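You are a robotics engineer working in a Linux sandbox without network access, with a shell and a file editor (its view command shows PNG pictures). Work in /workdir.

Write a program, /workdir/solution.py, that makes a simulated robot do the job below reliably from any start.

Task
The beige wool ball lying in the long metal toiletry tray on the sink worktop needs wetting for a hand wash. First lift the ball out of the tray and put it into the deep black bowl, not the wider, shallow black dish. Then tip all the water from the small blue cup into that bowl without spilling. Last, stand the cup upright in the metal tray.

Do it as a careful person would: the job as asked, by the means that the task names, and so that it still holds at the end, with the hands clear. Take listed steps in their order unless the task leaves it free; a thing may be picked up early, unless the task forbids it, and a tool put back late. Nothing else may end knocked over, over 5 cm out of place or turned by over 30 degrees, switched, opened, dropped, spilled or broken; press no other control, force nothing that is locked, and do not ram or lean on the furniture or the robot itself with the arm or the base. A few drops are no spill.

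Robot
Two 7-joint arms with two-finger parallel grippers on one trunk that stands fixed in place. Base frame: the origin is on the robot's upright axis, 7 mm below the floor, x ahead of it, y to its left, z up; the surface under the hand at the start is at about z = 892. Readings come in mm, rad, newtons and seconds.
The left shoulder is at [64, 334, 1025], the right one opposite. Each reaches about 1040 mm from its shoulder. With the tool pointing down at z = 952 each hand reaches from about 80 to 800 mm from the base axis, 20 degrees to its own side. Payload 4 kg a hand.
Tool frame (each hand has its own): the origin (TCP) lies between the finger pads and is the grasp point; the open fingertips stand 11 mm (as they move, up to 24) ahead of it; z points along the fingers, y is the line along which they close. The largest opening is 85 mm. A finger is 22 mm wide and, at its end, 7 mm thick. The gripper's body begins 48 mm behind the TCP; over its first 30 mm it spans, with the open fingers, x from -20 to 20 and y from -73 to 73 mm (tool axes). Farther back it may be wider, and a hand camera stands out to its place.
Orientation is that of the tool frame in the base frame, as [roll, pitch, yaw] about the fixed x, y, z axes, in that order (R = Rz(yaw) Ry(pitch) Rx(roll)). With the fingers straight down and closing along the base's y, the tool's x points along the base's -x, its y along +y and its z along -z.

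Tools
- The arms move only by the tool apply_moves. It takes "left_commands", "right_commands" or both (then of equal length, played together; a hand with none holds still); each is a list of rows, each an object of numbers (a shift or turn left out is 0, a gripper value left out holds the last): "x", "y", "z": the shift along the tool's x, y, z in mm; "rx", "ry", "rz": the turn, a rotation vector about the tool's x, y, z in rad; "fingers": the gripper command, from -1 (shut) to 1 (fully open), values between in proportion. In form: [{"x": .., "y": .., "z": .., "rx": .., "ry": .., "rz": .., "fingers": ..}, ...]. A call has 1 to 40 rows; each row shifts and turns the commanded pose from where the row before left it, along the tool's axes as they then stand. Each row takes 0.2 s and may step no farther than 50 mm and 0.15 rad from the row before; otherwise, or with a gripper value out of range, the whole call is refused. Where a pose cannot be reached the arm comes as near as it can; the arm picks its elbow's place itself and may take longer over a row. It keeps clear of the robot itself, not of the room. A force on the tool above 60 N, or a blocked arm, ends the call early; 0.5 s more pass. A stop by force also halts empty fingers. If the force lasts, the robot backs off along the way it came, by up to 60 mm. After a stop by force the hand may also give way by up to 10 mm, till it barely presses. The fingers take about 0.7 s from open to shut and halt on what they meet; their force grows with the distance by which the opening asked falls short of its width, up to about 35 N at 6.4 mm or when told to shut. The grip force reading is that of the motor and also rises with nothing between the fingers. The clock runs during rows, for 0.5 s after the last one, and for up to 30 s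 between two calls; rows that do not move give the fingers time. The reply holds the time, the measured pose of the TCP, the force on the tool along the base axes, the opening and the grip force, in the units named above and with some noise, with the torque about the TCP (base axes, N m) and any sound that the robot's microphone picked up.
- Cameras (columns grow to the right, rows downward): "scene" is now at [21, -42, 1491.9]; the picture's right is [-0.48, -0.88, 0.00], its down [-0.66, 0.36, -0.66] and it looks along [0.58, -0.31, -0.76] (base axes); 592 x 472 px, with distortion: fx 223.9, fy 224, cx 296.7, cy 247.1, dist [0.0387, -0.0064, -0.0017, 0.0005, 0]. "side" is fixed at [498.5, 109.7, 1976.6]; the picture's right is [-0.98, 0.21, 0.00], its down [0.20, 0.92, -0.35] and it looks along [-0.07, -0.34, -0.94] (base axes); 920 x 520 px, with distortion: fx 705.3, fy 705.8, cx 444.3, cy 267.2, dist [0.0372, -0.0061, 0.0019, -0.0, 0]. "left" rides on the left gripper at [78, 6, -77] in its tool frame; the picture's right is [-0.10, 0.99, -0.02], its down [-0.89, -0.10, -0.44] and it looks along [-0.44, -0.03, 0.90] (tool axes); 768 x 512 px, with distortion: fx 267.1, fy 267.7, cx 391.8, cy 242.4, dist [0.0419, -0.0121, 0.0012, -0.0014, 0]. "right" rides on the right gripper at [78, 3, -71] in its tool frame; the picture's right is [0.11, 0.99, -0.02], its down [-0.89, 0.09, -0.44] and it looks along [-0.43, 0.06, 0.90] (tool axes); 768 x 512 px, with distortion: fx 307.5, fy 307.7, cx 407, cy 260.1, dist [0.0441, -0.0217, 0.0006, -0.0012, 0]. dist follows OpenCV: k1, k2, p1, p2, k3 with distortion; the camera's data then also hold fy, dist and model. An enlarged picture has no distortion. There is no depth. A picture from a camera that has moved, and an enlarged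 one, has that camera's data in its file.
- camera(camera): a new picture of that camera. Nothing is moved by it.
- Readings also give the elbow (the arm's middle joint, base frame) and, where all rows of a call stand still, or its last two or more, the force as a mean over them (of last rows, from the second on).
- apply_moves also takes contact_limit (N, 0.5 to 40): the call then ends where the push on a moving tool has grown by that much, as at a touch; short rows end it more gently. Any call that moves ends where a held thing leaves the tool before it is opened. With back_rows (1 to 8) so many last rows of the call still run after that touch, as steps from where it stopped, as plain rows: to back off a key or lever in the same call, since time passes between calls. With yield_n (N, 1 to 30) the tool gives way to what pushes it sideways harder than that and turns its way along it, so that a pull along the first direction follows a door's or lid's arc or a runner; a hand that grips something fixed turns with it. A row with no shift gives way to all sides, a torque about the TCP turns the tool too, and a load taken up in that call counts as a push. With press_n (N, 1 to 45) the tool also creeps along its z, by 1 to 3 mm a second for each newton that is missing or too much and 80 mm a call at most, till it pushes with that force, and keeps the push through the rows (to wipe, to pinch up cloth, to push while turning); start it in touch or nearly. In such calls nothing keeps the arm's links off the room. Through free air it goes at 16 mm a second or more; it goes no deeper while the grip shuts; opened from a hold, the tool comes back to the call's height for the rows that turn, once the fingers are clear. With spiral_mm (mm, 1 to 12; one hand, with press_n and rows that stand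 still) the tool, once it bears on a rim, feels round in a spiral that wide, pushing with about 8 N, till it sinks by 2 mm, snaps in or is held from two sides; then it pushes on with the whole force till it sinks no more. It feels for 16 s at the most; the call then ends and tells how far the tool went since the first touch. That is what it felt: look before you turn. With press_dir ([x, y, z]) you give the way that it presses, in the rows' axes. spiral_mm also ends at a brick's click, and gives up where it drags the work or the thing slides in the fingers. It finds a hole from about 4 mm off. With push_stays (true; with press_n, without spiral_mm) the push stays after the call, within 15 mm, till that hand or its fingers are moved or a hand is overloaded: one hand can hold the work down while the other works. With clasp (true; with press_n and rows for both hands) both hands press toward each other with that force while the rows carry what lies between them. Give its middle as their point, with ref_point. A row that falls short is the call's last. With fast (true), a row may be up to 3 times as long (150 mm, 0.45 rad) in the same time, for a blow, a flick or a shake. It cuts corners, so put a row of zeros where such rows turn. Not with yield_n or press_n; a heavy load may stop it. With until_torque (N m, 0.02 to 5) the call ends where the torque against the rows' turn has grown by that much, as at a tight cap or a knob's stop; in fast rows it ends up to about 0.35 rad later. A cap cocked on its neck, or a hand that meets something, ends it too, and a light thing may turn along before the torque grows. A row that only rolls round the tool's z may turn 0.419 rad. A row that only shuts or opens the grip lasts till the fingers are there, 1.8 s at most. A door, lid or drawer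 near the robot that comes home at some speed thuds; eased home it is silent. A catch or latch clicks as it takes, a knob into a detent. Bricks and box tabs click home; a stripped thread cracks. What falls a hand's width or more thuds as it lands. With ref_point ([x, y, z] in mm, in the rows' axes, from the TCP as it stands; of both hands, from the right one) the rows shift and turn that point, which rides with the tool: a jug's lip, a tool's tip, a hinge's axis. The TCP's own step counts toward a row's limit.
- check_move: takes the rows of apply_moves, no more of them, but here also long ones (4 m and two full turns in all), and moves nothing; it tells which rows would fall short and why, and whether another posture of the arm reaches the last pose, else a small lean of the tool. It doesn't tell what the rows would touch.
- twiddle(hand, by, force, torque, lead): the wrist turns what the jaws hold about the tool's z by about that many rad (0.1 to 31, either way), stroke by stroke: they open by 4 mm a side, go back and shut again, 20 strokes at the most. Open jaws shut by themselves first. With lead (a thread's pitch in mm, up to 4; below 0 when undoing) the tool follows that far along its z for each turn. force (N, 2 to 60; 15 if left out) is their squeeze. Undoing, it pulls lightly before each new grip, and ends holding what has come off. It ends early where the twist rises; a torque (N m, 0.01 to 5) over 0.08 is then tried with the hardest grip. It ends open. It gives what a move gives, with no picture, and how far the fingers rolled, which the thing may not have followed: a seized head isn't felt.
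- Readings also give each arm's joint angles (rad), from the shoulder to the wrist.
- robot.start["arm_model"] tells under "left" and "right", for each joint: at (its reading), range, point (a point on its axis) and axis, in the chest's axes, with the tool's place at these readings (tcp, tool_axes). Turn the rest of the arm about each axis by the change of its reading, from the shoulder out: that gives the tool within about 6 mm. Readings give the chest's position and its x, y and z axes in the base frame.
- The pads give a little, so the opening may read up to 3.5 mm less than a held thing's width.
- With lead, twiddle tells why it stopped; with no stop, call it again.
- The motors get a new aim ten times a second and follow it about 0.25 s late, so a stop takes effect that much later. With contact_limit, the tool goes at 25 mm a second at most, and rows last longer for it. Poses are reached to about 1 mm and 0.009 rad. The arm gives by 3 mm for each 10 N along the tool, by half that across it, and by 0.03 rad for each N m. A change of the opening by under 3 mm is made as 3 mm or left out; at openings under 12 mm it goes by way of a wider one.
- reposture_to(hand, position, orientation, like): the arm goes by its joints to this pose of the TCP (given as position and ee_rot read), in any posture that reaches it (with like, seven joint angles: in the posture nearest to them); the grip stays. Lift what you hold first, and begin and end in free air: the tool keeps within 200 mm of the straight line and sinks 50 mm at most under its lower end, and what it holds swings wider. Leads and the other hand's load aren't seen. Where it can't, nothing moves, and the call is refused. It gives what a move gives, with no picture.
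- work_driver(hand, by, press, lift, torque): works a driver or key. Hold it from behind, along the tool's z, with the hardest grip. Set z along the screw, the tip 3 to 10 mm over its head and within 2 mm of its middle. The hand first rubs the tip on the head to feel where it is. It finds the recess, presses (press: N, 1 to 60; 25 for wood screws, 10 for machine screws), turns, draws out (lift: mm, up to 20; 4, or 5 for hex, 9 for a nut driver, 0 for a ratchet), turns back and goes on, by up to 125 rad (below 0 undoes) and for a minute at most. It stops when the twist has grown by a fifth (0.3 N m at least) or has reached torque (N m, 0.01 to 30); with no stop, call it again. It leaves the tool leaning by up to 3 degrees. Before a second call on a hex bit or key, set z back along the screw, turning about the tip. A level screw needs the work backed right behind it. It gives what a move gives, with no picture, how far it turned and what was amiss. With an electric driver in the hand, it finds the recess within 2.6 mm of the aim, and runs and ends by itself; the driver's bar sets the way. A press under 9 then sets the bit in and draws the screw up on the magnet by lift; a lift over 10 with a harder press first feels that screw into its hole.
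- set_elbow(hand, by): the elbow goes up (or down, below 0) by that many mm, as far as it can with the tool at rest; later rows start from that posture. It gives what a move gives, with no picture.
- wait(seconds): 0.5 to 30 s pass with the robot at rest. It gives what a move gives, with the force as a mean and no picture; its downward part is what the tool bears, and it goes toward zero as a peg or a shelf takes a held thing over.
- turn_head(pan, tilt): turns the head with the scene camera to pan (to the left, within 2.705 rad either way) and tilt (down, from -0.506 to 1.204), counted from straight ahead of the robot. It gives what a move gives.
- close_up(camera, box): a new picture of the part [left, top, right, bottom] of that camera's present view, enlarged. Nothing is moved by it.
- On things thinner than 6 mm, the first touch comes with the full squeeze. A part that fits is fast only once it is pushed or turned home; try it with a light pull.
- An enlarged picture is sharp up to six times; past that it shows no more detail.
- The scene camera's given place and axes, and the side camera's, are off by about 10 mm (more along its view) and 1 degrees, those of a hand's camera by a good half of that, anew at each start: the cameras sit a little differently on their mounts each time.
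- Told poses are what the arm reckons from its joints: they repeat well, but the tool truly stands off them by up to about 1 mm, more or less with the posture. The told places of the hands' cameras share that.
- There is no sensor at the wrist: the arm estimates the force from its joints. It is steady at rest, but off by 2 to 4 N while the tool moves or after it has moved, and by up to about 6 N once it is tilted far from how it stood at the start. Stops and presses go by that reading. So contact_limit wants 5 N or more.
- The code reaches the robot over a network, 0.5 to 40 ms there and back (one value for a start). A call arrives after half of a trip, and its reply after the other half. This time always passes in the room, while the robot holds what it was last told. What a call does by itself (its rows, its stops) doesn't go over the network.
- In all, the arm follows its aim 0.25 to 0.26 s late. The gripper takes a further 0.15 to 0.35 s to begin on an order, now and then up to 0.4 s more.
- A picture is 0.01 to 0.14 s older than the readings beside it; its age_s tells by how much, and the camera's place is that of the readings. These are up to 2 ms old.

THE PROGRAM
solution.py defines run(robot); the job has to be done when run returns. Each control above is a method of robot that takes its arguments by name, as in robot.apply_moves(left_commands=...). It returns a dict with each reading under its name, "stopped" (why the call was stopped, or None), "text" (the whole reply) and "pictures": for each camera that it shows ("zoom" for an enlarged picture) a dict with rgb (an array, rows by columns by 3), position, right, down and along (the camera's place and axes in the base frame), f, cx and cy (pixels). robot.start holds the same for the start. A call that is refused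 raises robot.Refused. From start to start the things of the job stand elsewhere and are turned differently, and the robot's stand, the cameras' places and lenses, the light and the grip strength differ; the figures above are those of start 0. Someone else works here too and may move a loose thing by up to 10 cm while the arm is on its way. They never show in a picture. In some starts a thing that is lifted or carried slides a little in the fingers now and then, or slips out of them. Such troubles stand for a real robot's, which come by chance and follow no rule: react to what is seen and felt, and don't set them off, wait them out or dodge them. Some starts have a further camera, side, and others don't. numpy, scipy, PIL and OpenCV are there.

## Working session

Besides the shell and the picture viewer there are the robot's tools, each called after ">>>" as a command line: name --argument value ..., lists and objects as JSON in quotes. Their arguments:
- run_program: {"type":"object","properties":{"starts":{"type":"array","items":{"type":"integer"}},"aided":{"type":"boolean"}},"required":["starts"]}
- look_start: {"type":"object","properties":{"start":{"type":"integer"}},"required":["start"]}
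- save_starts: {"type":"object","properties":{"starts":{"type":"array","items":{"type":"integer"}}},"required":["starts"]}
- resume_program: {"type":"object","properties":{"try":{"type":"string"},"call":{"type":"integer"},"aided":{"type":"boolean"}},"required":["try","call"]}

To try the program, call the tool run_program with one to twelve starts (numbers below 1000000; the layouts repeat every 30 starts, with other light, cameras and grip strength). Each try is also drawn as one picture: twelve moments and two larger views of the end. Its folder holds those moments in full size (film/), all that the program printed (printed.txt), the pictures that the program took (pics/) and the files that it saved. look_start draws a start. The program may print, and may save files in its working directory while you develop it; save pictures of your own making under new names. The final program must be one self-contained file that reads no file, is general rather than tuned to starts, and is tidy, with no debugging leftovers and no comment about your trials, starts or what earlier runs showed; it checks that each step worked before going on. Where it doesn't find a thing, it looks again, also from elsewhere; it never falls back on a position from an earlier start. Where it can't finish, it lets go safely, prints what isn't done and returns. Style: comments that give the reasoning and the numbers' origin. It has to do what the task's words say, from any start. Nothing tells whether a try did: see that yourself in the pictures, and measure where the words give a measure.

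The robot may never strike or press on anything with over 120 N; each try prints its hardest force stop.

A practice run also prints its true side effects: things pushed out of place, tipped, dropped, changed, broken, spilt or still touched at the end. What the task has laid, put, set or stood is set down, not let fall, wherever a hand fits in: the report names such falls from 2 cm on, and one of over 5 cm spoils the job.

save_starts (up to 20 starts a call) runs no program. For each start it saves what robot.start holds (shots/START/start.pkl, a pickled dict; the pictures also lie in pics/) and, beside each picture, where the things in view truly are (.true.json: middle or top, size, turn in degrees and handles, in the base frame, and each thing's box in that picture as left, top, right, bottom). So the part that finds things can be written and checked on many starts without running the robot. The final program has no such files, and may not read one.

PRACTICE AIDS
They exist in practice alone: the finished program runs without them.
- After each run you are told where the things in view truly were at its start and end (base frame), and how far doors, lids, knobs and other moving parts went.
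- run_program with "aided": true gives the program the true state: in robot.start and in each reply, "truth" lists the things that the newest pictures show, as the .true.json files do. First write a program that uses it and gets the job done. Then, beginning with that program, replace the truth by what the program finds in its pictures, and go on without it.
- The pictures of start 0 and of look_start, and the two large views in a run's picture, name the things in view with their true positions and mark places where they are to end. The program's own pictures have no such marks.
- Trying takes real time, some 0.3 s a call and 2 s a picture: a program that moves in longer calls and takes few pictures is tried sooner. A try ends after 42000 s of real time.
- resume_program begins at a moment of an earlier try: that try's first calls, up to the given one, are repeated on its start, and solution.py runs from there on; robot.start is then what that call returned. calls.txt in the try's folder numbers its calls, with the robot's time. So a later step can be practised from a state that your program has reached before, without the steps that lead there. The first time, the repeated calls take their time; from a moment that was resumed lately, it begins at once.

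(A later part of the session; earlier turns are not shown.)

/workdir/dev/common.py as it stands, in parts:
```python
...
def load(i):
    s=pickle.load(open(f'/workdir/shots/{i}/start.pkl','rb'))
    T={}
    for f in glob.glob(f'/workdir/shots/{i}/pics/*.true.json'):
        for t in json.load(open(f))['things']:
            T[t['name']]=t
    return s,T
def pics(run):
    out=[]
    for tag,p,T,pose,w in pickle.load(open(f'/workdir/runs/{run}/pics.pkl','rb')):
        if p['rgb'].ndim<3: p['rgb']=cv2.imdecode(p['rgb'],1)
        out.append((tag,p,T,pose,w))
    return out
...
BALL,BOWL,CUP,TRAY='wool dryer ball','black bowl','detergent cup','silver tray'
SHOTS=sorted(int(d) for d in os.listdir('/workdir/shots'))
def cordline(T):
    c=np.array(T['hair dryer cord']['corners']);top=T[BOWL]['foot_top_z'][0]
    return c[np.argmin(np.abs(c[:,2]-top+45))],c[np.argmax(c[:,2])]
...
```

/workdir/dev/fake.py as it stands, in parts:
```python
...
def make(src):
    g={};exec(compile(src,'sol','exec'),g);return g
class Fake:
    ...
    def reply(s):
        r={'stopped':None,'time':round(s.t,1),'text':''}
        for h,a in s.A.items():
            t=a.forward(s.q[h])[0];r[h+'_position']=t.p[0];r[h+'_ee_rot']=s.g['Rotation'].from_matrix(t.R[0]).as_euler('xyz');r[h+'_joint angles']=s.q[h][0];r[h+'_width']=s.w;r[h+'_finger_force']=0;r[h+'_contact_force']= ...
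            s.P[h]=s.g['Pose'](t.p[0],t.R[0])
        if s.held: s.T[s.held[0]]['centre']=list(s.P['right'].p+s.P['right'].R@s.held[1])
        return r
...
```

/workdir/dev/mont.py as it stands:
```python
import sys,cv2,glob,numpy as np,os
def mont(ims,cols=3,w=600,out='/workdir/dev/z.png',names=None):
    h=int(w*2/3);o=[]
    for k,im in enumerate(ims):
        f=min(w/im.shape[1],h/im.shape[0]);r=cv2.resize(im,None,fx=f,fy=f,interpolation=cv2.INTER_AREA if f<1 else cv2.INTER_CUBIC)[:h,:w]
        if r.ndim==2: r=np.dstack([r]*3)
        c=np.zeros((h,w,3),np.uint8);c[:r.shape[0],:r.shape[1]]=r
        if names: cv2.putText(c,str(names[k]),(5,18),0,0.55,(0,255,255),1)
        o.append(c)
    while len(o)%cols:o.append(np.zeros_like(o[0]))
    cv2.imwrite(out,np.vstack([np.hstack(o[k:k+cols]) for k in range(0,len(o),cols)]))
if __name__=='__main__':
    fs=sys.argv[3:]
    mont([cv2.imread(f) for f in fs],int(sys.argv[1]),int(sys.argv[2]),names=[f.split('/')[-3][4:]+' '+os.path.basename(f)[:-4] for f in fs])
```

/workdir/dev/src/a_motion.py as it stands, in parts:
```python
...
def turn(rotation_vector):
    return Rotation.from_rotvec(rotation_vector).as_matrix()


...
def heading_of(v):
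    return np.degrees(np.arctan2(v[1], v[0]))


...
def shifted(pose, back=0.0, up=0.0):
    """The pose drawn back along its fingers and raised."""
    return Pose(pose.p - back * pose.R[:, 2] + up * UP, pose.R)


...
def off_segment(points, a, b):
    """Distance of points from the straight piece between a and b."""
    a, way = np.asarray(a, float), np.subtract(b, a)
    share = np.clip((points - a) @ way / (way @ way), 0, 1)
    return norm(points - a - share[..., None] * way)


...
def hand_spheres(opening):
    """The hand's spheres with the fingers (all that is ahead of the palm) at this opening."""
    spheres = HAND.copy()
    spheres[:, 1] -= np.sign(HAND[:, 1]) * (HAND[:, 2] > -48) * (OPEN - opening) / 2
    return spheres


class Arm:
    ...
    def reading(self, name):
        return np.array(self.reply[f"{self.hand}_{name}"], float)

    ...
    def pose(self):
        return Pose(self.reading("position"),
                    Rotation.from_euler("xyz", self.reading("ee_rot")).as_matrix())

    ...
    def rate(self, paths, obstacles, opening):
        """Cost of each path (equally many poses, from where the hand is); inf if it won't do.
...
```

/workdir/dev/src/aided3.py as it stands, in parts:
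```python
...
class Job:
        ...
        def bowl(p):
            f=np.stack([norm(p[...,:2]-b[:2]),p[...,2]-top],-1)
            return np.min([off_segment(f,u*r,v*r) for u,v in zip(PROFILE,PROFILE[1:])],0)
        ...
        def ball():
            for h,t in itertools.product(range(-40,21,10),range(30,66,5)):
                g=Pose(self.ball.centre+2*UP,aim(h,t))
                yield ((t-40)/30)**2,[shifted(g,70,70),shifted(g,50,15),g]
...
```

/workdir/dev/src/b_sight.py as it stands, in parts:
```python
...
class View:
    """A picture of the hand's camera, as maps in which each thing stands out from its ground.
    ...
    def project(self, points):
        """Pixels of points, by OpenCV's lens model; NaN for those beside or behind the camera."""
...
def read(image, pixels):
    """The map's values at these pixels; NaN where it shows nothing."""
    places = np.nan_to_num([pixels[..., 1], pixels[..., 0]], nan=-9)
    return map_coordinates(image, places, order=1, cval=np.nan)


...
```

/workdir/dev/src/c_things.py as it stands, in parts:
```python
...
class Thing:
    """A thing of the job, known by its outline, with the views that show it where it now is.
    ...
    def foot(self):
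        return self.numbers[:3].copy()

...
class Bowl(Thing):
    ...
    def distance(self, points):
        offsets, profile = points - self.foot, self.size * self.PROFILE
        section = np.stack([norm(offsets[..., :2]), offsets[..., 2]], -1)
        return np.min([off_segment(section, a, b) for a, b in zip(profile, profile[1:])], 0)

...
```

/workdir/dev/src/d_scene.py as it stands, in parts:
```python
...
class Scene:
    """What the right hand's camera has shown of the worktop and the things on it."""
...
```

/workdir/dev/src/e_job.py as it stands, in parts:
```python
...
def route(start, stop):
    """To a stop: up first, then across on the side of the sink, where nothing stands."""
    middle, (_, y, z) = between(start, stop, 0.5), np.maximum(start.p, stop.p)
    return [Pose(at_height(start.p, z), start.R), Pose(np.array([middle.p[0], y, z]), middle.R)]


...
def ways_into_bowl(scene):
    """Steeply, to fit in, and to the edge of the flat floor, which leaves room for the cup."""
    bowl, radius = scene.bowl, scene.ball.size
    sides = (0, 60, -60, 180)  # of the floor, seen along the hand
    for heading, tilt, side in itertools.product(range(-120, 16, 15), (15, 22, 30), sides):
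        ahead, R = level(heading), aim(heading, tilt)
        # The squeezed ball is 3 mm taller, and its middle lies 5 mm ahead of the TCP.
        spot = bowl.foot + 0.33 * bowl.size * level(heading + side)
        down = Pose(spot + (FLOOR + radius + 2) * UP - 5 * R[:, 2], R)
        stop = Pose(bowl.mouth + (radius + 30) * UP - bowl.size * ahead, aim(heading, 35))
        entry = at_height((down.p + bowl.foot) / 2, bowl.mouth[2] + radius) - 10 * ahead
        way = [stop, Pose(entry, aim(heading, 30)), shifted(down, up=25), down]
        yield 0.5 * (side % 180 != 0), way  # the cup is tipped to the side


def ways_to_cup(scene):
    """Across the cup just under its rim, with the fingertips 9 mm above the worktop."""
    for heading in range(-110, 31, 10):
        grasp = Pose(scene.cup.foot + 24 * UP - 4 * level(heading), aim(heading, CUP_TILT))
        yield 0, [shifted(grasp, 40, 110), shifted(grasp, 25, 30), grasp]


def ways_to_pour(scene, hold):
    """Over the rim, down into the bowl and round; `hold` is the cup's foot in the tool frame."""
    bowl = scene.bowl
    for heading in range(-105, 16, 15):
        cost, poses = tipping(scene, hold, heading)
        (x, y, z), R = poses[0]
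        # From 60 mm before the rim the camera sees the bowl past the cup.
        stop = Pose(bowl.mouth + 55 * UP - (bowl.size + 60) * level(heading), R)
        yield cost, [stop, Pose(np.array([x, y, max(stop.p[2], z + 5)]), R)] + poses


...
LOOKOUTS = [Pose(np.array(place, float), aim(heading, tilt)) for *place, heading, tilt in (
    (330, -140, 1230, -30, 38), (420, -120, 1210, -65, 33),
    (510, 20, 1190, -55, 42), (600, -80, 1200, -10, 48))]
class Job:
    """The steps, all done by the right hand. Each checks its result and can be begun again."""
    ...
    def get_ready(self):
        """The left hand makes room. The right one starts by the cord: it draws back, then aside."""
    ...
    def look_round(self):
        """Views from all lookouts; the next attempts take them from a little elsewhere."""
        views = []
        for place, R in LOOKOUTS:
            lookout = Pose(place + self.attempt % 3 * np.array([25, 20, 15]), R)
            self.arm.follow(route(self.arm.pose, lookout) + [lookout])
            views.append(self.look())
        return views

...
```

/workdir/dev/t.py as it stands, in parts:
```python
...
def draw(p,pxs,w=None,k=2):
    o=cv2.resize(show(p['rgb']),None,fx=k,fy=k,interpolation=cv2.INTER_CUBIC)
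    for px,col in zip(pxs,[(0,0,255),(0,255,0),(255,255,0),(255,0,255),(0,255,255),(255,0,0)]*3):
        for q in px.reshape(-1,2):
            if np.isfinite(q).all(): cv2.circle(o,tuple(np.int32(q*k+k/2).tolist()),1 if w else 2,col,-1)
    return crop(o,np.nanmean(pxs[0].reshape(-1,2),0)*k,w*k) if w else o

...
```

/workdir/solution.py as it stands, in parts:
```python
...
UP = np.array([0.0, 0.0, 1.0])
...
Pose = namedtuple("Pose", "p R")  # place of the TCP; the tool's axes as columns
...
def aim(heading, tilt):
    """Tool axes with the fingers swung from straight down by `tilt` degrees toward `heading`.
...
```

```bash
cd /workdir/dev; cat > src/z_dev.py <<'E'


import pickle, sys, time, traceback
np.set_printoptions(precision=2,suppress=True,linewidth=200)
LOG=[];INFO={};PICS=[];TRUTH={}
NAMES=dict(ball='wool dryer ball',bowl='black bowl',cup='detergent cup',tray='silver tray')
def dev(*a): LOG.append(' '.join(map(str,a)))
_look,_run,_insist,_track,_letgo=Job.look,run,Job.insist,Scene.track,Job.let_go
class Spy:
    def __init__(s,r): s.r=r
    def __getattr__(s,n): return getattr(s.r,n)
    def camera(s,**k):
        s.last=s.r.camera(**k);TRUTH.update({t['name']:t for t in s.last.get('truth',[])});return s.last
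def look(self,past_hand=True):
    v=_look(self,past_hand);arm=self.arm;p=dict(self.robot.last['pictures']['right']);p['rgb']=cv2.imencode('.png',p['rgb'])[1]
    names=[f.name for f in traceback.extract_stack()];tag='.'.join(names[len(names)-names[::-1].index('insist'):-1])
    PICS.append((tag,p,dict(TRUTH),tuple(arm.pose),float(arm.reading('width')),v.mount.copy(),self.load and self.load.size,{n:getattr(self.scene,n) and getattr(self.scene,n).numbers.copy() for n in NAMES}))
    dev(len(PICS)-1,tag,arm.reply['time'],'w',arm.reading('width'),arm.reading('finger_force'),'F',arm.reading('contact_force'),'p',arm.pose.p.round())
    return v
def err(t):
    T=TRUTH.get(NAMES[t.NAME])
    return T and (t.centre-T['centre']).round(1)
def track(self,thing,*a,**k):
    _track(self,thing,*a,**k);LOG[-1]+=f' err {err(thing)}'
def insist(self,step):
    t=time.process_time();ok=_insist(self,step);S=self.scene
    dev('==',step.__name__,ok,'t',self.arm.reply['time'],'cpu %.1f'%(time.process_time()-t),'top',S.top)
    if step.__name__=='survey' and ok: dev('  ',*[f'{n} {t.numbers.round(1)} {t.score:.2f} {err(t)}' for n in NAMES for t in [getattr(S,n)]])
    if step.__name__=='pour' and ok: dev('   drop inside beside',INFO.get(round(heading_of(self.arm.pose.R[:,2])/15)*15))
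    return ok
def let_go(self): dev('TROUBLE',sys.exc_info()[1]);_letgo(self)
Job.look,Job.insist,Scene.track,Job.let_go=look,insist,track,let_go
def run(robot):
    try: _run(Spy(robot))
    finally:
        if PICS: pickle.dump(PICS,open('pics.pkl','wb'));open('log.txt','w').write('\n'.join(LOG)+'\n')
E
cat > build.sh <<'E'
cd /workdir/dev/src
if [ "$1" = final ]; then cat a_motion.py b_sight.py c_things.py d_scene.py e_job.py | grep -v '#DEV' > /workdir/solution.py
else cat a_motion.py b_sight.py c_things.py d_scene.py e_job.py z_dev.py $@ > /workdir/solution.py; fi
python3 -m py_compile /workdir/solution.py; rm -rf /workdir/__pycache__
E
cat > fake2.py <<'E'
from fake import *
src=''.join(open(f'src/{n}.py').read() for n in ('a_motion','b_sight','c_things','d_scene','e_job','z_dev'))
g=make(src);globals().update({k:v for k,v in g.items() if k not in('load','__name__')})
A=g['Arm']
class Arm2(A):
    def __init__(s,r,h,reply=None): A.__init__(s,r,h,reply or r.start)
    grips=property(lambda s:bool(s.robot.held))
g['Arm']=Arm2
def true(T,n):
    t=T[n];c=t['centre'];s=t['size'];z=t['foot_top_z'][0]
    if n==BALL: return np.array([c[0],c[1],T[BOWL]['foot_top_z'][0]+3.5,s[0]/2])
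    if n==TRAY: return np.array([c[0],c[1],z,s[1],(t['yaw']+90)%180])
    return np.array([c[0],c[1],z,np.mean(s[:2])/2])
def take_in(s,v):
    for c in (Cup,Bowl,Ball,Tray): setattr(s,c.NAME,c(true(R.T,NAMES[c.NAME]),[]))
    s.top=s.bowl.foot[2];a,b=cordline(R.T);d=(b-a)/(b-a)[2];a=a+d*(s.top-a[2]);s.cord=a+(0,CE*.4,0),a+500*d+(0,CE*1.4,0)
def track(s,t,v,reach=0): t.numbers=true(R.T,NAMES[t.NAME])
def check_hold(s):
    if s.load is s.scene.cup: s.looks_of_cup.append(len(s.looks_of_cup));s.load.numbers[:3]=0
Scene.take_in=take_in;Scene.track=track;Scene.adjust=lambda s:0;Job.look=lambda *a,**k:None;Job.check_hold=check_hold
Thing.fitted=classmethod(lambda c,v,n,*a,**k:c(n,[]));Thing.checked=lambda s,b=0:s
_f=A.follow
def follow(s,path,pace=40,touch=None):
    if touch==6: _f(s,[shifted(path[0],up=15)],pace);return True
    return _f(s,path,pace,touch)
A.follow=follow
CE=40
if __name__=='__main__':
    for i in map(int,sys.argv[1:]):
        R=Fake(g,i);LOG.clear();print('== start',i,end=' ');run(R)
        print('\n'.join(l for l in LOG[4:] if 'plan' in l or 'drop' in l))
E
sed -i 's/if step.__name__==.survey. and ok:/if step.__name__=="survey" and ok and PICS:/' src/z_dev.py
python3 -c "
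from common import *;print(SHOTS)"; python3 fake2.py 0 1 2 3 4 5 6
```

```text
[0, 1, 2, 3, 4, 5, 6, 7, 8, 9, 10, 11, 12, 13, 14, 15, 16, 17, 18, 19, 30, 31, 32, 33, 34, 35, 36, 37, 38, 39, 40, 42, 43, 45, 46, 48, 49, 62, 63, 66, 68, 69, 72, 76, 78, 92, 93, 96, 98, 99, 102, 106, 108, 126, 128, 156, 158]
== start 0 Trouble: the arm fell short of its aim
Trouble: the arm fell short of its aim
Trouble: the arm fell short of its aim
Trouble: the arm fell short of its aim
Trouble: the arm fell short of its aim
Trouble: the arm fell short of its aim
Not done: find the things, put the ball into the bowl, tip the water into the bowl, stand the cup in the tray, take the hand away

== start 1 Trouble: the arm fell short of its aim
Trouble: the arm fell short of its aim
Trouble: the arm fell short of its aim
Trouble: the arm fell short of its aim
Trouble: the arm fell short of its aim
Trouble: the arm fell short of its aim
Not done: find the things, put the ball into the bowl, tip the water into the bowl, stand the cup in the tray, take the hand away

== start 2 Trouble: the arm fell short of its aim
Trouble: the arm fell short of its aim
Trouble: the arm fell short of its aim
Trouble: the arm fell short of its aim
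Trouble: the arm fell short of its aim
Trouble: the arm fell short of its aim
Not done: find the things, put the ball into the bowl, tip the water into the bowl, stand the cup in the tray, take the hand away

== start 3 Trouble: the arm fell short of its aim
Trouble: the arm fell short of its aim
Trouble: the arm fell short of its aim
Trouble: the arm fell short of its aim
Trouble: the arm fell short of its aim
Trouble: the arm fell short of its aim
Not done: find the things, put the ball into the bowl, tip the water into the bowl, stand the cup in the tray, take the hand away

== start 4 Trouble: the arm fell short of its aim
Trouble: the arm fell short of its aim
Trouble: the arm fell short of its aim
Trouble: the arm fell short of its aim
Trouble: the arm fell short of its aim
Trouble: the arm fell short of its aim
Not done: find the things, put the ball into the bowl, tip the water into the bowl, stand the cup in the tray, take the hand away

== start 5 Trouble: the arm fell short of its aim
Trouble: the arm fell short of its aim
Trouble: the arm fell short of its aim
Trouble: the arm fell short of its aim
Trouble: the arm fell short of its aim
Trouble: the arm fell short of its aim
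Not done: find the things, put the ball into the bowl, tip the water into the bowl, stand the cup in the tray, take the hand away

== start 6 Trouble: the arm fell short of its aim
Trouble: the arm fell short of its aim
Trouble: the arm fell short of its aim
Trouble: the arm fell short of its aim
Trouble: the arm fell short of its aim
Trouble: the arm fell short of its aim
Not done: find the things, put the ball into the bowl, tip the water into the bowl, stand the cup in the tray, take the hand away
```

```bash
cd /workdir/dev; cat > /tmp/a.py <<'E'
import sys;sys.path.insert(0,'/workdir/dev')
import fake2
from fake2 import *
fake2.R=R=Fake(g,0);j=Job(R);j.get_ready();a=j.arm;print(a.low,a.high)
for L in LOOKOUTS:
    for p in route(a.pose,L)+[L]:
        try:a.follow([p])
        except Trouble as e: print(e)
        print(p.p,a.pose.p,a.reading('joint angles'))
E
python3 /tmp/a.py
```

```text
[-3.05 -2.2  -3.05  0.03 -3.05 -2.04 -3.05] [3.05 2.2  3.05 2.53 3.05 2.04 3.05]
[ 330. -140. 1230.] [ 330. -140. 1230.] [ 1.33 -0.02  0.11  1.5   0.67  1.75 -1.65]
[ 330. -140. 1230.] [ 330. -140. 1230.] [ 1.33 -0.02  0.11  1.5   0.67  1.75 -1.65]
[ 330. -140. 1230.] [ 330. -140. 1230.] [ 1.33 -0.02  0.11  1.5   0.67  1.75 -1.65]
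[ 330. -140. 1230.] [ 330. -140. 1230.] [ 1.33 -0.02  0.11  1.5   0.67  1.75 -1.65]
[ 375. -120. 1230.] [ 375. -120. 1230.] [ 1.22  0.19  0.22  1.24  0.58  1.84 -1.71]
[ 420. -120. 1210.] [ 420. -120. 1210.] [ 1.08  0.38  0.31  1.04  0.46  1.92 -1.79]
[ 420. -120. 1210.] [ 420. -120. 1210.] [ 1.08  0.38  0.31  1.04  0.46  1.92 -1.79]
the arm fell short of its aim
[ 465.   20. 1210.] [ 545.11   64.64 1206.82] [ 1.02  0.95  0.41  0.03  0.44  2.04 -1.48]
the arm fell short of its aim
[ 510.   20. 1190.] [ 539.79   40.72 1196.04] [ 1.04  0.93  0.45  0.16  0.45  2.04 -1.46]
the arm fell short of its aim
[ 539.79   40.72 1200.  ] [ 559.95   50.4  1197.41] [ 1.01  0.99  0.46  0.03  0.44  2.04 -1.41]
[ 569.9    40.72 1200.  ] [ 569.9    40.72 1200.  ] [ 1.14  0.67  0.42  0.74  0.51  1.54 -1.33]
[ 600.  -80. 1200.] [ 600.  -80. 1200.] [ 1.02  0.28  0.38  1.38  0.6   0.99 -1.06]
```

```bash
cd /workdir/dev; cat > /tmp/a.py <<'E'
import sys;sys.path.insert(0,'/workdir/dev')
import fake2
from fake2 import *
for d,dh,dt in (((0,0,0),0,0),((30,0,0),10,5),((60,0,0),20,10),((40,20,0),20,0)):
    fake2.R=R=Fake(g,0);j=Job(R);j.get_ready();a=j.arm;print(d)
    for *p,h,t in ((330, -140, 1230, -30, 38), (420, -120, 1210, -65, 33),(510, 20, 1190, -55, 42), (600, -80, 1200, -10, 48)):
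        try:a.follow([Pose(np.add(p,d)*1.,aim(h+dh,t+dt))])
        except Trouble as e: print(e)
        print(a.pose.p,a.reading('joint angles'))
E
python3 /tmp/a.py
```

```text
(0, 0, 0)
[ 330. -140. 1230.] [ 1.33 -0.02  0.11  1.5   0.67  1.75 -1.65]
[ 420. -120. 1210.] [ 1.08  0.38  0.32  1.04  0.45  1.92 -1.79]
the arm fell short of its aim
[ 540.06   41.27 1195.59] [ 1.03  0.93  0.35  0.16  0.53  2.04 -1.47]
[ 600.  -80. 1200.] [ 0.93  0.27  0.26  1.38  0.66  1.01 -1.09]
(30, 0, 0)
[ 360. -140. 1230.] [ 1.32 -0.08  0.11  1.61  0.76  1.59 -1.54]
[ 450. -120. 1210.] [ 1.1   0.36  0.31  1.1   0.55  1.79 -1.67]
[ 540.   20. 1190.] [ 1.09  0.79  0.31  0.54  0.63  1.85 -1.47]
[ 630.  -80. 1200.] [ 0.81  0.23  0.2   1.49  0.7   0.74 -0.99]
(60, 0, 0)
[ 390. -140. 1230.] [ 1.32 -0.15  0.14  1.73  0.85  1.4  -1.43]
[ 480. -120. 1210.] [ 1.13  0.33  0.32  1.21  0.65  1.64 -1.57]
[ 570.   20. 1190.] [ 1.12  0.69  0.31  0.79  0.71  1.59 -1.45]
[ 660.  -80. 1200.] [ 0.66  0.22  0.16  1.58  0.65  0.44 -0.81]
(40, 20, 0)
[ 370. -120. 1230.] [ 1.3  -0.1   0.17  1.58  0.66  1.48 -1.3 ]
[ 460. -100. 1210.] [ 1.11  0.33  0.35  1.1   0.47  1.71 -1.49]
[ 550.   40. 1190.] [ 1.09  0.73  0.34  0.59  0.51  1.73 -1.34]
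[ 640.  -60. 1200.] [ 0.68  0.26  0.14  1.39  0.37  0.73 -0.56]
```

```bash
cd /workdir/dev; python3 - <<'E'
s=open('src/e_job.py').read()
s=s.replace("(510, 20, 1190, -55, 42)","(540, 20, 1190, -45, 47)")
s=s.replace('''        views = []
        for place, R in LOOKOUTS:
            lookout = Pose(place + self.attempt % 3 * np.array([25, 20, 15]), R)
            self.arm.follow(route(self.arm.pose, lookout) + [lookout])
''','''        views, change = [], self.attempt % 3
        for place, R in LOOKOUTS:
            self.arm.follow([Pose(place + (20 * change, 0, 0), turn(0.15 * change * UP) @ R)])
''')
open('src/e_job.py','w').write(s)
E
python3 fake2.py 0 1 2 3 4 5 6
```

```text
== start 0 The job is done.
  plan: #50 of 58/96 cost 0.3 head -30 tilt 40 room [170.  46.  29. 192. 231. 156. 142.] play 0.79 miss 0.0 travel 1.4
  plan: #0 of 1/1 cost 0.1 head -30 tilt 40 room [170.  46.  29. 193. 263. 265. 142.] play 1.03 miss 0.0 travel 0.4
  plan: #56 of 50/120 cost 0.7 head -60 tilt 30 room [ 10.  71.  71. 106. 187. 121.] play 0.49 miss 0.0 travel 2.3
  plan: #8 of 5/12 cost 0.4 head -60 tilt 30 room [ 10. 142. 387. 106. 186. 121.] play 0.49 miss 0.0 travel 0.8
  plan: #4 of 4/15 cost 1.5 head -70 tilt 55 room [ 16. 243. 447.  77. 125.  87.] play 0.17 miss 0.0 travel 1.4
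  plan: #0 of 1/1 cost 1.4 head -70 tilt 55 room [ 16. 295. 549.  77. 125.  87.] play 0.17 miss 0.0 travel 0.6
  plan: #3 of 6/9 cost 5.4 head -60 tilt 55 room [  5. 136. 347.  99. 123.  79.] play 0.27 miss 0.0 travel 5.3
  plan: #0 of 1/1 cost 5.1 head -60 tilt 46 room [  5. 136. 347. 139. 136.  87.] play 0.37 miss 0.0 travel 4.2
   drop inside beside [ 1. 32. 10.]
  plan: #0 of 9/13 cost 0.3 head -40 tilt 55 room [ 44.  35.  31. 191. 132.  82.] play 0.37 miss 0.0 travel 1.7
  plan: #0 of 1/1 cost 0.1 head -40 tilt 55 room [130.  35.  31. 191. 234. 200.] play 0.89 miss 0.0 travel 0.7
== start 1 The job is done.
  plan: #50 of 59/96 cost 0.3 head -30 tilt 40 room [206.  46.  25. 203. 232. 156. 194.] play 0.79 miss 0.0 travel 1.5
  plan: #0 of 1/1 cost 0.1 head -30 tilt 40 room [206.  46.  25. 203. 264. 279. 193.] play 1.05 miss 0.0 travel 0.4
  plan: #32 of 44/120 cost 6.4 head -90 tilt 30 room [ 10.  71.  67.  24. 229. 157.] play 0.57 miss 0.0 travel 2.1
  plan: #8 of 5/12 cost 6.1 head -90 tilt 30 room [ 10.  97. 356.  24. 229. 156.] play 0.57 miss 0.0 travel 0.7
  plan: #3 of 9/15 cost 0.9 head -80 tilt 55 room [ 58. 113. 358.  89. 160. 105.] play 0.20 miss 0.0 travel 1.5
  plan: #0 of 1/1 cost 0.6 head -80 tilt 55 room [132. 302. 522. 164. 161. 105.] play 0.20 miss 0.0 travel 0.5
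  plan: #4 of 5/9 cost 7.4 head -45 tilt 55 room [ 11.  61. 320.  28. 144. 107.] play 0.12 miss 0.0 travel 7.5
  plan: #0 of 1/1 cost 7.2 head -45 tilt 46 room [ 11.  61. 320.  28. 148. 147.] play 0.12 miss 0.0 travel 6.3
   drop inside beside [-17.  26.  32.]
  plan: #1 of 9/13 cost 1.2 head -35 tilt 55 room [ 59.  33.  33.  86. 148. 111.] play 0.19 miss 0.0 travel 2.1
  plan: #0 of 1/1 cost 0.1 head -35 tilt 55 room [170.  33.  33. 217. 229. 182.] play 1.00 miss 0.0 travel 0.7
== start 2 The job is done.
  plan: #59 of 25/96 cost 0.4 head -20 tilt 45 room [ 91.  28.  49. 138. 232. 157. 170.] play 0.42 miss 0.0 travel 1.7
  plan: #0 of 1/1 cost 0.1 head -20 tilt 45 room [ 91.  28.  49. 138. 266. 340. 170.] play 0.42 miss 0.0 travel 0.4
  plan: #56 of 35/120 cost 0.4 head -60 tilt 30 room [ 12.  48.  96. 131. 219. 160.] play 0.42 miss 0.0 travel 2.0
  plan: #8 of 5/12 cost 0.1 head -60 tilt 30 room [ 12.  75. 326. 131. 219. 160.] play 0.45 miss 0.0 travel 0.7
  plan: #6 of 8/15 cost 0.3 head -50 tilt 55 room [ 51. 184. 386. 183. 142.  87.] play 0.33 miss 0.0 travel 1.3
  plan: #0 of 1/1 cost 0.1 head -50 tilt 55 room [ 92. 307. 522. 183. 141.  87.] play 0.34 miss 0.0 travel 0.5
  plan: #6 of 5/9 cost 0.2 head -15 tilt 55 room [ 11.  71. 311. 114. 153.  97.] play 0.40 miss 0.0 travel 7.5
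  plan: #0 of 1/1 cost -0.1 head -15 tilt 46 room [ 11.  71. 311. 114. 182. 152.] play 0.40 miss 0.0 travel 6.2
   drop inside beside [-19.  28.  34.]
  plan: #4 of 8/13 cost 0.6 head -20 tilt 55 room [ 43.  30.  43. 129. 137.  76.] play 0.39 miss 0.0 travel 2.9
  plan: #0 of 1/1 cost 0.2 head -20 tilt 55 room [ 66.  30.  43. 183. 212. 172.] play 0.73 miss 0.0 travel 0.9
== start 3 The job is done.
  plan: #59 of 32/96 cost 0.3 head -20 tilt 45 room [185.  30.  32. 175. 233. 157. 177.] play 0.53 miss 0.0 travel 1.6
  plan: #0 of 1/1 cost 0.1 head -20 tilt 45 room [185.  30.  32. 175. 267. 329. 177.] play 0.53 miss 0.0 travel 0.4
  plan: #32 of 45/120 cost 5.2 head -90 tilt 30 room [ 12.  53.  77.  31. 250. 207.] play 0.40 miss 0.0 travel 2.3
  plan: #8 of 5/12 cost 4.9 head -90 tilt 30 room [ 12. 102. 363.  31. 256. 207.] play 0.40 miss 0.0 travel 0.7
  plan: #6 of 11/15 cost 2.3 head -50 tilt 55 room [ 51. 101. 363.  55. 233. 163.] play 0.33 miss 0.0 travel 1.4
  plan: #0 of 1/1 cost 0.1 head -50 tilt 55 room [ 84. 150. 366. 189. 233. 162.] play 0.54 miss 0.0 travel 0.5
  plan: #3 of 8/9 cost 6.4 head -60 tilt 55 room [ 11.  59. 322.  22. 233. 162.] play 0.52 miss 0.0 travel 5.5
  plan: #0 of 1/1 cost 6.2 head -60 tilt 46 room [ 11.  59. 322.  22. 236. 166.] play 0.55 miss 0.0 travel 4.8
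   drop inside beside [-12.  29.  28.]
  plan: #3 of 10/13 cost 0.6 head -25 tilt 55 room [ 71.  35.  37.  86. 224. 152.] play 0.57 miss 0.0 travel 2.0
  plan: #0 of 1/1 cost 0.2 head -25 tilt 55 room [189.  35.  37. 186. 254. 231.] play 0.77 miss 0.0 travel 0.8
== start 4 The job is done.
  plan: #42 of 59/96 cost 0.3 head -40 tilt 40 room [134.  28.  33. 198. 232. 157. 191.] play 0.71 miss 0.0 travel 1.6
  plan: #0 of 1/1 cost 0.1 head -40 tilt 40 room [134.  28.  33. 198. 263. 262. 190.] play 1.00 miss 0.0 travel 0.4
  plan: #44 of 50/120 cost 0.7 head -75 tilt 30 room [ 10.  58.  72. 115. 203. 132.] play 0.61 miss 0.0 travel 1.9
  plan: #8 of 5/12 cost 0.4 head -75 tilt 30 room [ 10.  89. 330. 115. 202. 132.] play 0.61 miss 0.0 travel 0.7
  plan: #3 of 9/15 cost 0.4 head -80 tilt 55 room [ 47. 183. 363. 171. 161. 104.] play 0.24 miss 0.0 travel 1.2
  plan: #0 of 1/1 cost 0.3 head -80 tilt 55 room [ 47. 273. 493. 171. 161. 104.] play 0.24 miss 0.0 travel 0.5
  plan: #5 of 5/9 cost 3.6 head -30 tilt 55 room [  6.  89. 308. 130.  89. 105.] play 0.17 miss 0.0 travel 7.1
  plan: #0 of 1/1 cost 3.4 head -30 tilt 46 room [  6.  89. 308. 130.  89. 130.] play 0.17 miss 0.0 travel 6.0
   drop inside beside [-16.  27.  33.]
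  plan: #1 of 8/13 cost 0.6 head -35 tilt 55 room [ 43.  33.  34. 164.  89. 115.] play 0.23 miss 0.0 travel 2.1
  plan: #0 of 1/1 cost 0.2 head -35 tilt 55 room [ 89.  33.  34. 202. 218. 159.] play 0.91 miss 0.0 travel 0.8
== start 5 The job is done.
  plan: #50 of 50/96 cost 0.3 head -30 tilt 40 room [107.  34.  42. 196. 232. 157. 192.] play 0.79 miss 0.0 travel 1.4
  plan: #0 of 1/1 cost 0.1 head -30 tilt 40 room [107.  34.  42. 196. 263. 268. 192.] play 0.97 miss 0.0 travel 0.4
  plan: #44 of 45/120 cost 0.5 head -75 tilt 30 room [ 10.  59.  82. 121. 212. 146.] play 0.51 miss 0.0 travel 1.9
  plan: #8 of 5/12 cost 0.3 head -75 tilt 30 room [ 10.  61. 306. 121. 212. 146.] play 0.51 miss 0.0 travel 0.7
  plan: #4 of 9/15 cost 0.3 head -70 tilt 55 room [ 39. 157. 334. 120. 167. 111.] play 0.33 miss 0.0 travel 1.3
  plan: #0 of 1/1 cost 0.1 head -70 tilt 55 room [ 39. 242. 485. 120. 167. 110.] play 0.33 miss 0.0 travel 0.5
  plan: #6 of 5/9 cost 2.0 head -15 tilt 55 room [ 12.  64. 303. 103. 126. 116.] play 0.10 miss 0.0 travel 8.7
  plan: #0 of 1/1 cost 1.7 head -15 tilt 46 room [ 12.  64. 303. 103. 142. 168.] play 0.10 miss 0.0 travel 7.3
   drop inside beside [-15.  36.  30.]
  plan: #3 of 9/13 cost 2.0 head -25 tilt 55 room [ 43.  32.  39. 122. 142. 154.] play 0.11 miss 0.0 travel 2.1
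  plan: #0 of 1/1 cost 0.2 head -25 tilt 55 room [ 70.  32.  39. 199. 247. 189.] play 0.91 miss 0.0 travel 0.8
== start 6 The job is done.
  plan: #76 of 20/96 cost 0.5 head 0 tilt 50 room [124.  39.  43. 109. 233. 157. 123.] play 0.43 miss 0.0 travel 1.8
  plan: #0 of 1/1 cost 0.2 head 0 tilt 50 room [124.  39.  43. 109. 266. 336. 123.] play 0.43 miss 0.0 travel 0.5
  plan: #116 of 40/120 cost 4.9 head 15 tilt 30 room [ 12.  48.  96.  36. 243. 191.] play 0.49 miss 0.0 travel 3.8
  plan: #8 of 5/12 cost 3.4 head 15 tilt 30 room [ 12. 124. 388.  43. 242. 190.] play 0.65 miss 0.0 travel 0.8
  plan: #11 of 2/15 cost 7.0 head 0 tilt 55 room [ 49. 262. 526.  39.  59.  98.] play 0.05 miss 0.0 travel 2.8
  plan: #0 of 1/1 cost 3.0 head 0 tilt 55 room [128. 348. 591.  96.  59.  98.] play 0.05 miss 0.0 travel 1.0
  plan: #8 of 3/9 cost 9.5 head 15 tilt 55 room [  8. 161. 424.  28.  73. 110.] play 0.14 miss 0.1 travel 9.9
  plan: #0 of 1/1 cost 8.9 head 15 tilt 46 room [  8. 161. 424.  28. 259. 232.] play 0.14 miss 0.1 travel 7.0
   drop inside beside [ 0. 33. 13.]
  plan: #9 of 5/13 cost 11.1 head 5 tilt 55 room [43. 16. 57. 30. 65. 34.] play 0.00 miss 0.2 travel 4.2
  plan: #0 of 1/1 cost 1.4 head 5 tilt 55 room [122.  16.  57. 150. 175. 156.] play 0.77 miss 0.0 travel 1.1
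```

```bash
cd /workdir/dev; grep -h "plan drop\|plan pour" ../runs/013_start3/log.txt ../runs/014_start6/log.txt ../runs/020_start156/log.txt ../runs/020_start66/log.txt; python3 - <<'E'
s=open('src/e_job.py').read()
s=s.replace("range(-120, 16, 15)","range(-120, -14, 15)").replace("range(-105, 16, 15)","range(-105, -14, 15)").replace("range(-110, 31, 10)","range(-110, 1, 10)")
open('src/e_job.py','w').write(s)
s=open('fake2.py').read()
s=s[:s.index("CE=40")]+'''
_c=A.choose
def choose(s,options,obs,opening=85):
    p=_c(s,options,obs,opening)
    if len(obs)>1 and len(options) not in (1,12) or len(p)==5 and len(obs)>1:
        a,b=cordline(R.T);s.rate([p],obs+[(lambda q:off_segment(q,a,b),1),(lambda q:np.where((np.arange(q.shape[1])>20)&(q[...,0]>150),q[...,2]-R.T[BOWL]['foot_top_z'][0],1e3),1)],opening);r=s.debug[0][:,0]
        OUT.append(f"h{heading_of(p[2].R[:,2]):4.0f} n{LOG[-1].split()[3]:>6} b{r[0]:3.0f} t{r[1]:3.0f} c{r[-2]:3.0f} z{r[-1]:3.0f} p{s.debug[1][0]:.2f}")
    return p
A.choose=choose
CE=float(os.environ.get('CE',40))
if __name__=='__main__':
    for i in map(int,sys.argv[1:]):
        R=Fake(g,i);LOG.clear();OUT=[];g['print']=lambda *a:a[0].startswith('The job') or OUT.append(a[0]);run(R);print('%3d'%i,' | '.join(OUT))
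'''
open('fake2.py','w').write(s)
E
python3 fake2.py $(seq 0 19); CE=0 python3 fake2.py 1 3 6 36 66 156
```

```text
  plan drop: #44 of 38/120 cost 5.6 head -75 tilt 30 room [ 13.  91.  28. 227. 183.  54.] play 0.43 miss 0.0 travel 2.5
  plan pour: #2 of 6/9 cost 4.8 head -75 tilt 69 room [  6.  53.  65. 151.  98.  88.] play 0.28 miss 0.0 travel 5.0
  plan drop: #12 of 24/30 cost 6.4 head -60 tilt 5 room [ 10.  91.  25. 217. 153.  53.] play 0.55 miss 0.0 travel 3.0
  plan pour: #2 of 7/9 cost 2.5 head -75 tilt 69 room [  6.  71.  70. 148.  93.  67.] play 0.30 miss 0.0 travel 5.0
  plan drop: #3 of 7/10 cost 7.1 head -75 tilt 30 room [  7.  91.  31. 194. 145.  53.] play 0.49 miss 0.0 travel 2.5
  plan pour: #3 of 7/9 cost 5.1 head -60 tilt 69 room [ 16.  74.  55. 143.  89.  92.] play 0.44 miss 0.0 travel 5.0
  0 h -30 n 58/96 b170 t 46 c161 z123 p0.79 | h -60 n 40/96 b 10 t 71 c 94 z141 p0.49 | h -70 n  4/12 b 16 t243 c 50 z 77 p0.17 | h -60 n   6/7 b  5 t136 c 72 z 51 p0.27 | h -40 n  9/13 b 44 t 35 c159 z 81 p0.37
  1 h -30 n 59/96 b206 t 46 c180 z122 p0.79 | h -90 n 40/96 b 10 t 71 c-13 z141 p0.57 | h -80 n  9/12 b 58 t113 c 85 z 77 p0.20 | h -45 n   5/7 b 11 t 61 c  0 z 84 p0.12 | h -35 n  9/13 b 59 t 33 c 67 z 81 p0.19
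  2 h -20 n 25/96 b 91 t 28 c119 z 90 p0.42 | h -60 n 25/96 b 12 t 48 c124 z107 p0.42 | h -50 n  8/12 b 51 t184 c161 z 77 p0.34 | h -15 n   4/7 b 11 t 71 c103 z 94 p0.40 | h -20 n  8/13 b 43 t 30 c114 z 81 p0.39
  3 h -20 n 32/96 b185 t 30 c153 z 97 p0.53 | h -90 n 35/96 b 12 t 53 c-17 z114 p0.40 | h -50 n  9/12 b 51 t101 c 53 z 77 p0.33 | h -60 n   6/7 b 11 t 59 c  8 z 92 p0.52 | h -25 n 10/13 b 71 t 35 c 74 z 81 p0.57
  4 h -40 n 59/96 b134 t 28 c165 z122 p0.71 | h -75 n 40/96 b 10 t 58 c101 z141 p0.61 | h -80 n  9/12 b 47 t183 c147 z 77 p0.24 | h -30 n   5/7 b  6 t 89 c119 z 74 p0.17 | h -35 n  8/13 b 43 t 33 c149 z 81 p0.23
  5 h -30 n 50/96 b107 t 34 c164 z123 p0.79 | h -75 n 35/96 b 10 t 59 c110 z142 p0.51 | h -70 n  9/12 b 39 t157 c 98 z 77 p0.33 | h -15 n   5/7 b 12 t 64 c 92 z 86 p0.10 | h -25 n  9/13 b 43 t 32 c108 z 81 p0.11
  6 h   0 n 20/96 b124 t 39 c 97 z 64 p0.43 | h -15 n 30/96 b 12 t 48 c-30 z 88 p0.49 | h -20 n  7/12 b 49 t255 c  2 z 77 p0.28 | h -15 n   4/7 b  4 t168 c-17 z 53 p0.13 | h   0 n  6/13 b 46 t 20 c  4 z 75 p0.24
  7 h -20 n 57/96 b107 t 47 c198 z122 p0.87 | h -60 n 28/96 b 10 t 57 c109 z140 p0.76 | h -80 n  9/12 b 59 t156 c 90 z 77 p0.30 | h -30 n   5/7 b  4 t 80 c104 z 46 p0.36 | h -25 n 10/13 b 43 t 32 c155 z 81 p0.43
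  8 h -10 n 23/96 b 84 t 26 c103 z 77 p0.49 | h -45 n 20/96 b 12 t 42 c126 z 93 p0.49 | h -40 n  8/12 b 49 t203 c101 z 77 p0.30 | h -45 n   4/7 b  8 t 93 c108 z 70 p0.32 | h -20 n  8/13 b 43 t 35 c 98 z 68 p0.34
  9 h -20 n 28/96 b 89 t 25 c 87 z 70 p0.65 | h -60 n 25/96 b 13 t 36 c115 z 85 p0.40 | h -40 n  9/12 b 50 t208 c121 z 77 p0.35 | h -30 n   4/7 b 12 t 87 c124 z 99 p0.44 | h -25 n  8/13 b 43 t 29 c 97 z 68 p0.64
 10 h -40 n 63/96 b177 t 27 c172 z121 p0.72 | h -75 n 32/96 b  9 t 59 c -3 z136 p0.37 | h-110 n  7/12 b 35 t140 c 59 z 77 p0.15 | h -75 n   4/7 b  7 t 34 c 36 z 49 p0.18 | h -40 n  8/13 b 68 t 33 c140 z 81 p0.49
 11 h -30 n 54/96 b 98 t 25 c186 z122 p0.79 | h -75 n 32/96 b 10 t 49 c107 z141 p0.66 | h -80 n  9/12 b 58 t150 c154 z 77 p0.20 | h -30 n   5/7 b  9 t 59 c106 z 73 p0.21 | h -35 n  7/13 b 43 t 32 c131 z 81 p0.22
 12 h -20 n 48/96 b174 t 48 c143 z116 p0.91 | h-105 n 40/96 b 12 t 67 c-17 z144 p0.32 | h -50 n  8/12 b 50 t104 c 65 z 77 p0.21 | h -60 n   6/7 b  8 t 88 c  5 z 94 p0.30 | h -30 n 10/13 b 69 t 36 c 79 z 81 p0.48
 13 h -20 n 52/96 b138 t 26 c165 z123 p0.88 | h -60 n 35/96 b 10 t 49 c 76 z141 p0.64 | h -90 n  8/12 b 23 t177 c 58 z 77 p0.22 | h -15 n   5/7 b 11 t 85 c 60 z 87 p0.14 | h -20 n 10/13 b 43 t 31 c 99 z 81 p0.16
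 14 h -30 n 61/96 b107 t 38 c176 z123 p0.80 | h -75 n 40/96 b 10 t 58 c107 z141 p0.62 | h -80 n  9/12 b 57 t149 c155 z 77 p0.21 | h -75 n   5/7 b  7 t 33 c142 z 54 p0.25 | h -40 n  9/13 b 56 t 37 c174 z 81 p0.30
 15 h -30 n 54/96 b181 t 33 c192 z122 p0.79 | h -45 n 32/96 b  9 t 57 c -0 z136 p0.33 | h -70 n 10/12 b 59 t202 c 54 z 77 p0.36 | h -45 n   5/7 b  6 t 87 c 29 z 48 p0.18 | h -35 n  8/13 b 54 t 33 c 99 z 81 p0.30
 16 h -20 n 32/96 b122 t 48 c142 z 89 p0.59 | h -75 n 30/96 b 12 t 64 c104 z107 p0.37 | h -60 n  7/12 b 49 t254 c 84 z 77 p0.27 | h -15 n   5/7 b 10 t156 c102 z 96 p0.21 | h -30 n  9/13 b 43 t 36 c130 z 81 p0.22
 17 h -30 n 60/96 b102 t 40 c161 z123 p0.79 | h -75 n 40/96 b 10 t 65 c112 z142 p0.58 | h -90 n  8/12 b 34 t169 c 71 z 77 p0.28 | h -30 n   6/7 b  6 t 68 c 80 z 80 p0.28 | h -35 n  9/13 b 43 t 35 c136 z 81 p0.29
 18 h -10 n 29/96 b129 t 42 c121 z 73 p0.60 | h -60 n 35/96 b 13 t 50 c -2 z 91 p0.60 | h -50 n  8/12 b 50 t224 c 64 z 77 p0.31 | h -30 n   6/7 b 12 t127 c  4 z 98 p0.27 | h -35 n  9/13 b 49 t 39 c 54 z 57 p0.29
 19 h -20 n 60/96 b133 t 44 c190 z122 p0.88 | h -60 n 32/96 b 10 t 67 c 81 z140 p0.55 | h -80 n  5/12 b 15 t181 c 41 z 77 p0.21 | h -45 n   5/7 b  4 t 99 c 59 z 42 p0.29 | h -35 n 10/13 b 48 t 34 c171 z 81 p0.58
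  1 h -30 n 59/96 b206 t 46 c180 z122 p0.79 | h -75 n 40/96 b 10 t 71 c -7 z141 p0.46 | h -80 n  9/12 b 58 t144 c 66 z 77 p0.19 | h -75 n   5/7 b  6 t 44 c 22 z 52 p0.25 | h -40 n  9/13 b 71 t 35 c119 z 81 p0.50
  3 h -20 n 32/96 b185 t 30 c153 z 97 p0.53 | h -75 n 35/96 b 11 t 53 c -8 z114 p0.53 | h -60 n  9/12 b 51 t133 c 49 z 77 p0.37 | h -60 n   6/7 b  5 t 72 c 18 z 60 p0.49 | h -25 n 10/13 b 71 t 35 c 74 z 81 p0.57
  6 h   0 n 20/96 b124 t 39 c 97 z 64 p0.43 | h -75 n 30/96 b 12 t 48 c-13 z 88 p0.40 | h -50 n  8/12 b 49 t145 c 43 z 77 p0.28 | h -30 n   5/7 b  8 t 99 c-11 z 96 p0.37 | h -15 n  6/13 b 59 t 34 c 24 z 57 p0.35
 36 h   0 n 20/96 b124 t 39 c 97 z 63 p0.42 | h -75 n 30/96 b 12 t 48 c-13 z 88 p0.40 | h -50 n  8/12 b 49 t145 c 43 z 77 p0.28 | h -30 n   5/7 b  8 t 99 c-11 z 96 p0.37 | h -15 n  6/13 b 59 t 34 c 24 z 57 p0.35
 66 h   0 n 20/96 b124 t 39 c 98 z 63 p0.42 | h -75 n 30/96 b 12 t 48 c-13 z 88 p0.40 | h -50 n  8/12 b 49 t145 c 43 z 77 p0.29 | h -30 n   5/7 b  8 t 99 c-11 z 96 p0.37 | h -15 n  6/13 b 59 t 34 c 24 z 57 p0.35
156 h   0 n 20/96 b124 t 39 c 97 z 63 p0.42 | h -75 n 30/96 b 12 t 48 c-13 z 88 p0.40 | h -50 n  8/12 b 49 t145 c 43 z 77 p0.28 | h -30 n   5/7 b  8 t 99 c-11 z 96 p0.37 | h -15 n  6/13 b 59 t 34 c 24 z 57 p0.35grep: ../runs/013_start3/log.txt: No such file or directory
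```

```bash
cd /workdir/dev; cat > /tmp/a.py <<'E'
import sys;sys.path.insert(0,'/workdir/dev')
import fake2
from fake2 import *
fake2.CE=0
for i in (1,3,6,12):
    fake2.R=R=Fake(g,i);S=Scene();S.take_in(0);print(i,S.bowl.numbers,S.cord)
    H=hand_spheres(2*S.ball.size+10)
    for (c,w),k in zip(ways_into_bowl(S),itertools.product(range(-120,-14,15),(15,22,30),(0,60,-60,180))):
        P=np.array([p.p+H[:,:3]@p.R.T for p in w]);d=off_segment(P,*S.cord)-H[:,3];b=(S.bowl.distance(P)-H[:,3]).min()
        if k[0] in(-75,) and b>0: print('  ',k,d.min(1).round(),d.argmin(1),'bowl',b.round())
E
python3 /tmp/a.py; grep -il cord ../runs/*/printed.txt | head; ls ../runs/014_start6
```

```text
1 [ 443.   -380.    871.     89.25] (array([ 250.89, -350.81,  871.  ]), array([ 619.32, -468.29, 1371.  ]))
   (-75, 15, 0) [68. -7.  3.  8.] [11 26 21 21] bowl 9.0
   (-75, 15, 180) [68.  7. 10.  6.] [11 26 19 19] bowl 4.0
   (-75, 22, 0) [ 68.  -7. -16.  -6.] [11 26 19 19] bowl 10.0
   (-75, 22, 180) [68.  7. 21. 25.] [11 26 26 19] bowl 0.0
   (-75, 30, 0) [68. -7. -3. -5.] [11 26 19 19] bowl 10.0
3 [ 539. -401.  949.   96.] (array([ 315.26, -360.17,  949.  ]), array([ 695.51, -423.1 , 1449.  ]))
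   (-75, 15, 0) [ 49.  -4. -20. -15.] [26 15 22 23] bowl 11.0
   (-75, 15, 180) [ 49.   2. -11.   4.] [26 26 19 19] bowl 6.0
   (-75, 22, 0) [49. -4. -1.  4.] [26 15 22 22] bowl 11.0
   (-75, 22, 180) [49.  1. -3.  4.] [26 26 19 19] bowl 2.0
   (-75, 30, 0) [49. -4.  3. 15.] [26 15 19 19] bowl 12.0
6 [ 575.   -333.    974.     98.25] (array([ 352.21, -286.73,  974.  ]), array([ 734.26, -343.99, 1474.  ]))
   (-75, 15, 0) [ 43.  -9. -28. -25.] [26 15 22 23] bowl 12.0
   (-75, 15, 180) [43.  1. -9.  4.] [26 26 19 19] bowl 7.0
   (-75, 22, 0) [ 43.  -9. -11.  -3.] [26 15 22 22] bowl 12.0
   (-75, 22, 180) [ 43.   1. -10.  -2.] [26 26 19 19] bowl 3.0
   (-75, 30, 0) [43. -9.  8. 17.] [26 15 21 22] bowl 12.0
12 [ 452. -407.  945.   97.] (array([ 247.77, -363.  ,  945.  ]), array([ 622.99, -454.86, 1445.  ]))
   (-75, 15, 0) [ 54.  -8. -15. -13.] [11 14 22 22] bowl 11.0
   (-75, 15, 180) [ 54. -11. -12. -10.] [11 26 19 19] bowl 6.0
   (-75, 22, 0) [54. -8. -3.  6.] [11 14 21 22] bowl 12.0
   (-75, 22, 180) [ 54. -11.   8.   4.] [11 26 19 19] bowl 3.0
   (-75, 30, 0) [ 54.  -8. -11.  -1.] [11 14 19 19] bowl 12.0
../runs/002_start0/printed.txt
../runs/008_start1/printed.txt
calls.txt
film
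film.png
log.txt
pics
pics.pkl
printed.txt
solution.py
```

```bash
cd /workdir/dev; cat > /tmp/a.py <<'E'
import sys;sys.path.insert(0,'/workdir/dev')
from t import *
C=pickle.load(open('surv.pkl','rb'));ims=[]
for i in (31,63,36):
    run='022_start%d'%i
    D={d[0]:d for d in pics(run)};T=D['D'][2];m,top,*_,cord=C[run]
    P=np.linspace(*cord,41);Q=np.linspace(*cordline(T),41);print(i,top,cord,np.array(T['hair dryer cord']['corners']).tolist())
    for t in 'ABC':
        v=View(D[t][1],Pose(*D[t][3]),m);ims.append(draw(D[t][1],[v.project(P),v.project(Q)],k=1))
    p=load(i)[0]['pictures']['scene'];v=View(p,None,np.zeros(6));ims.append(draw(p,[v.project(P),v.project(Q)]))
mont(ims,4,480)
E
python3 /tmp/a.py
```

```text
31 871.0064907240826 (array([ 230.  , -356.  ,  871.01]), array([ 663.  , -439.  , 1371.01])) [[609.0, -465.0, 1357.0], [609.0, -465.0, 1357.0], [217.0, -340.0, 825.0], [217.0, -350.0, 378.0]]
63 949.6398260343467 (array([ 286.  , -360.  ,  949.64]), array([ 736.  , -402.  , 1449.64])) [[712.0, -426.0, 1472.0], [712.0, -426.0, 1472.0], [279.0, -363.0, 898.0], [281.0, -370.0, 418.0]]
36 972.0798792904185 (array([ 330.  , -288.  ,  972.08]), array([ 713.  , -280.  , 1472.08])) [[761.0, -348.0, 1509.0], [761.0, -348.0, 1509.0], [314.0, -281.0, 924.0], [316.0, -292.0, 432.0]]
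```

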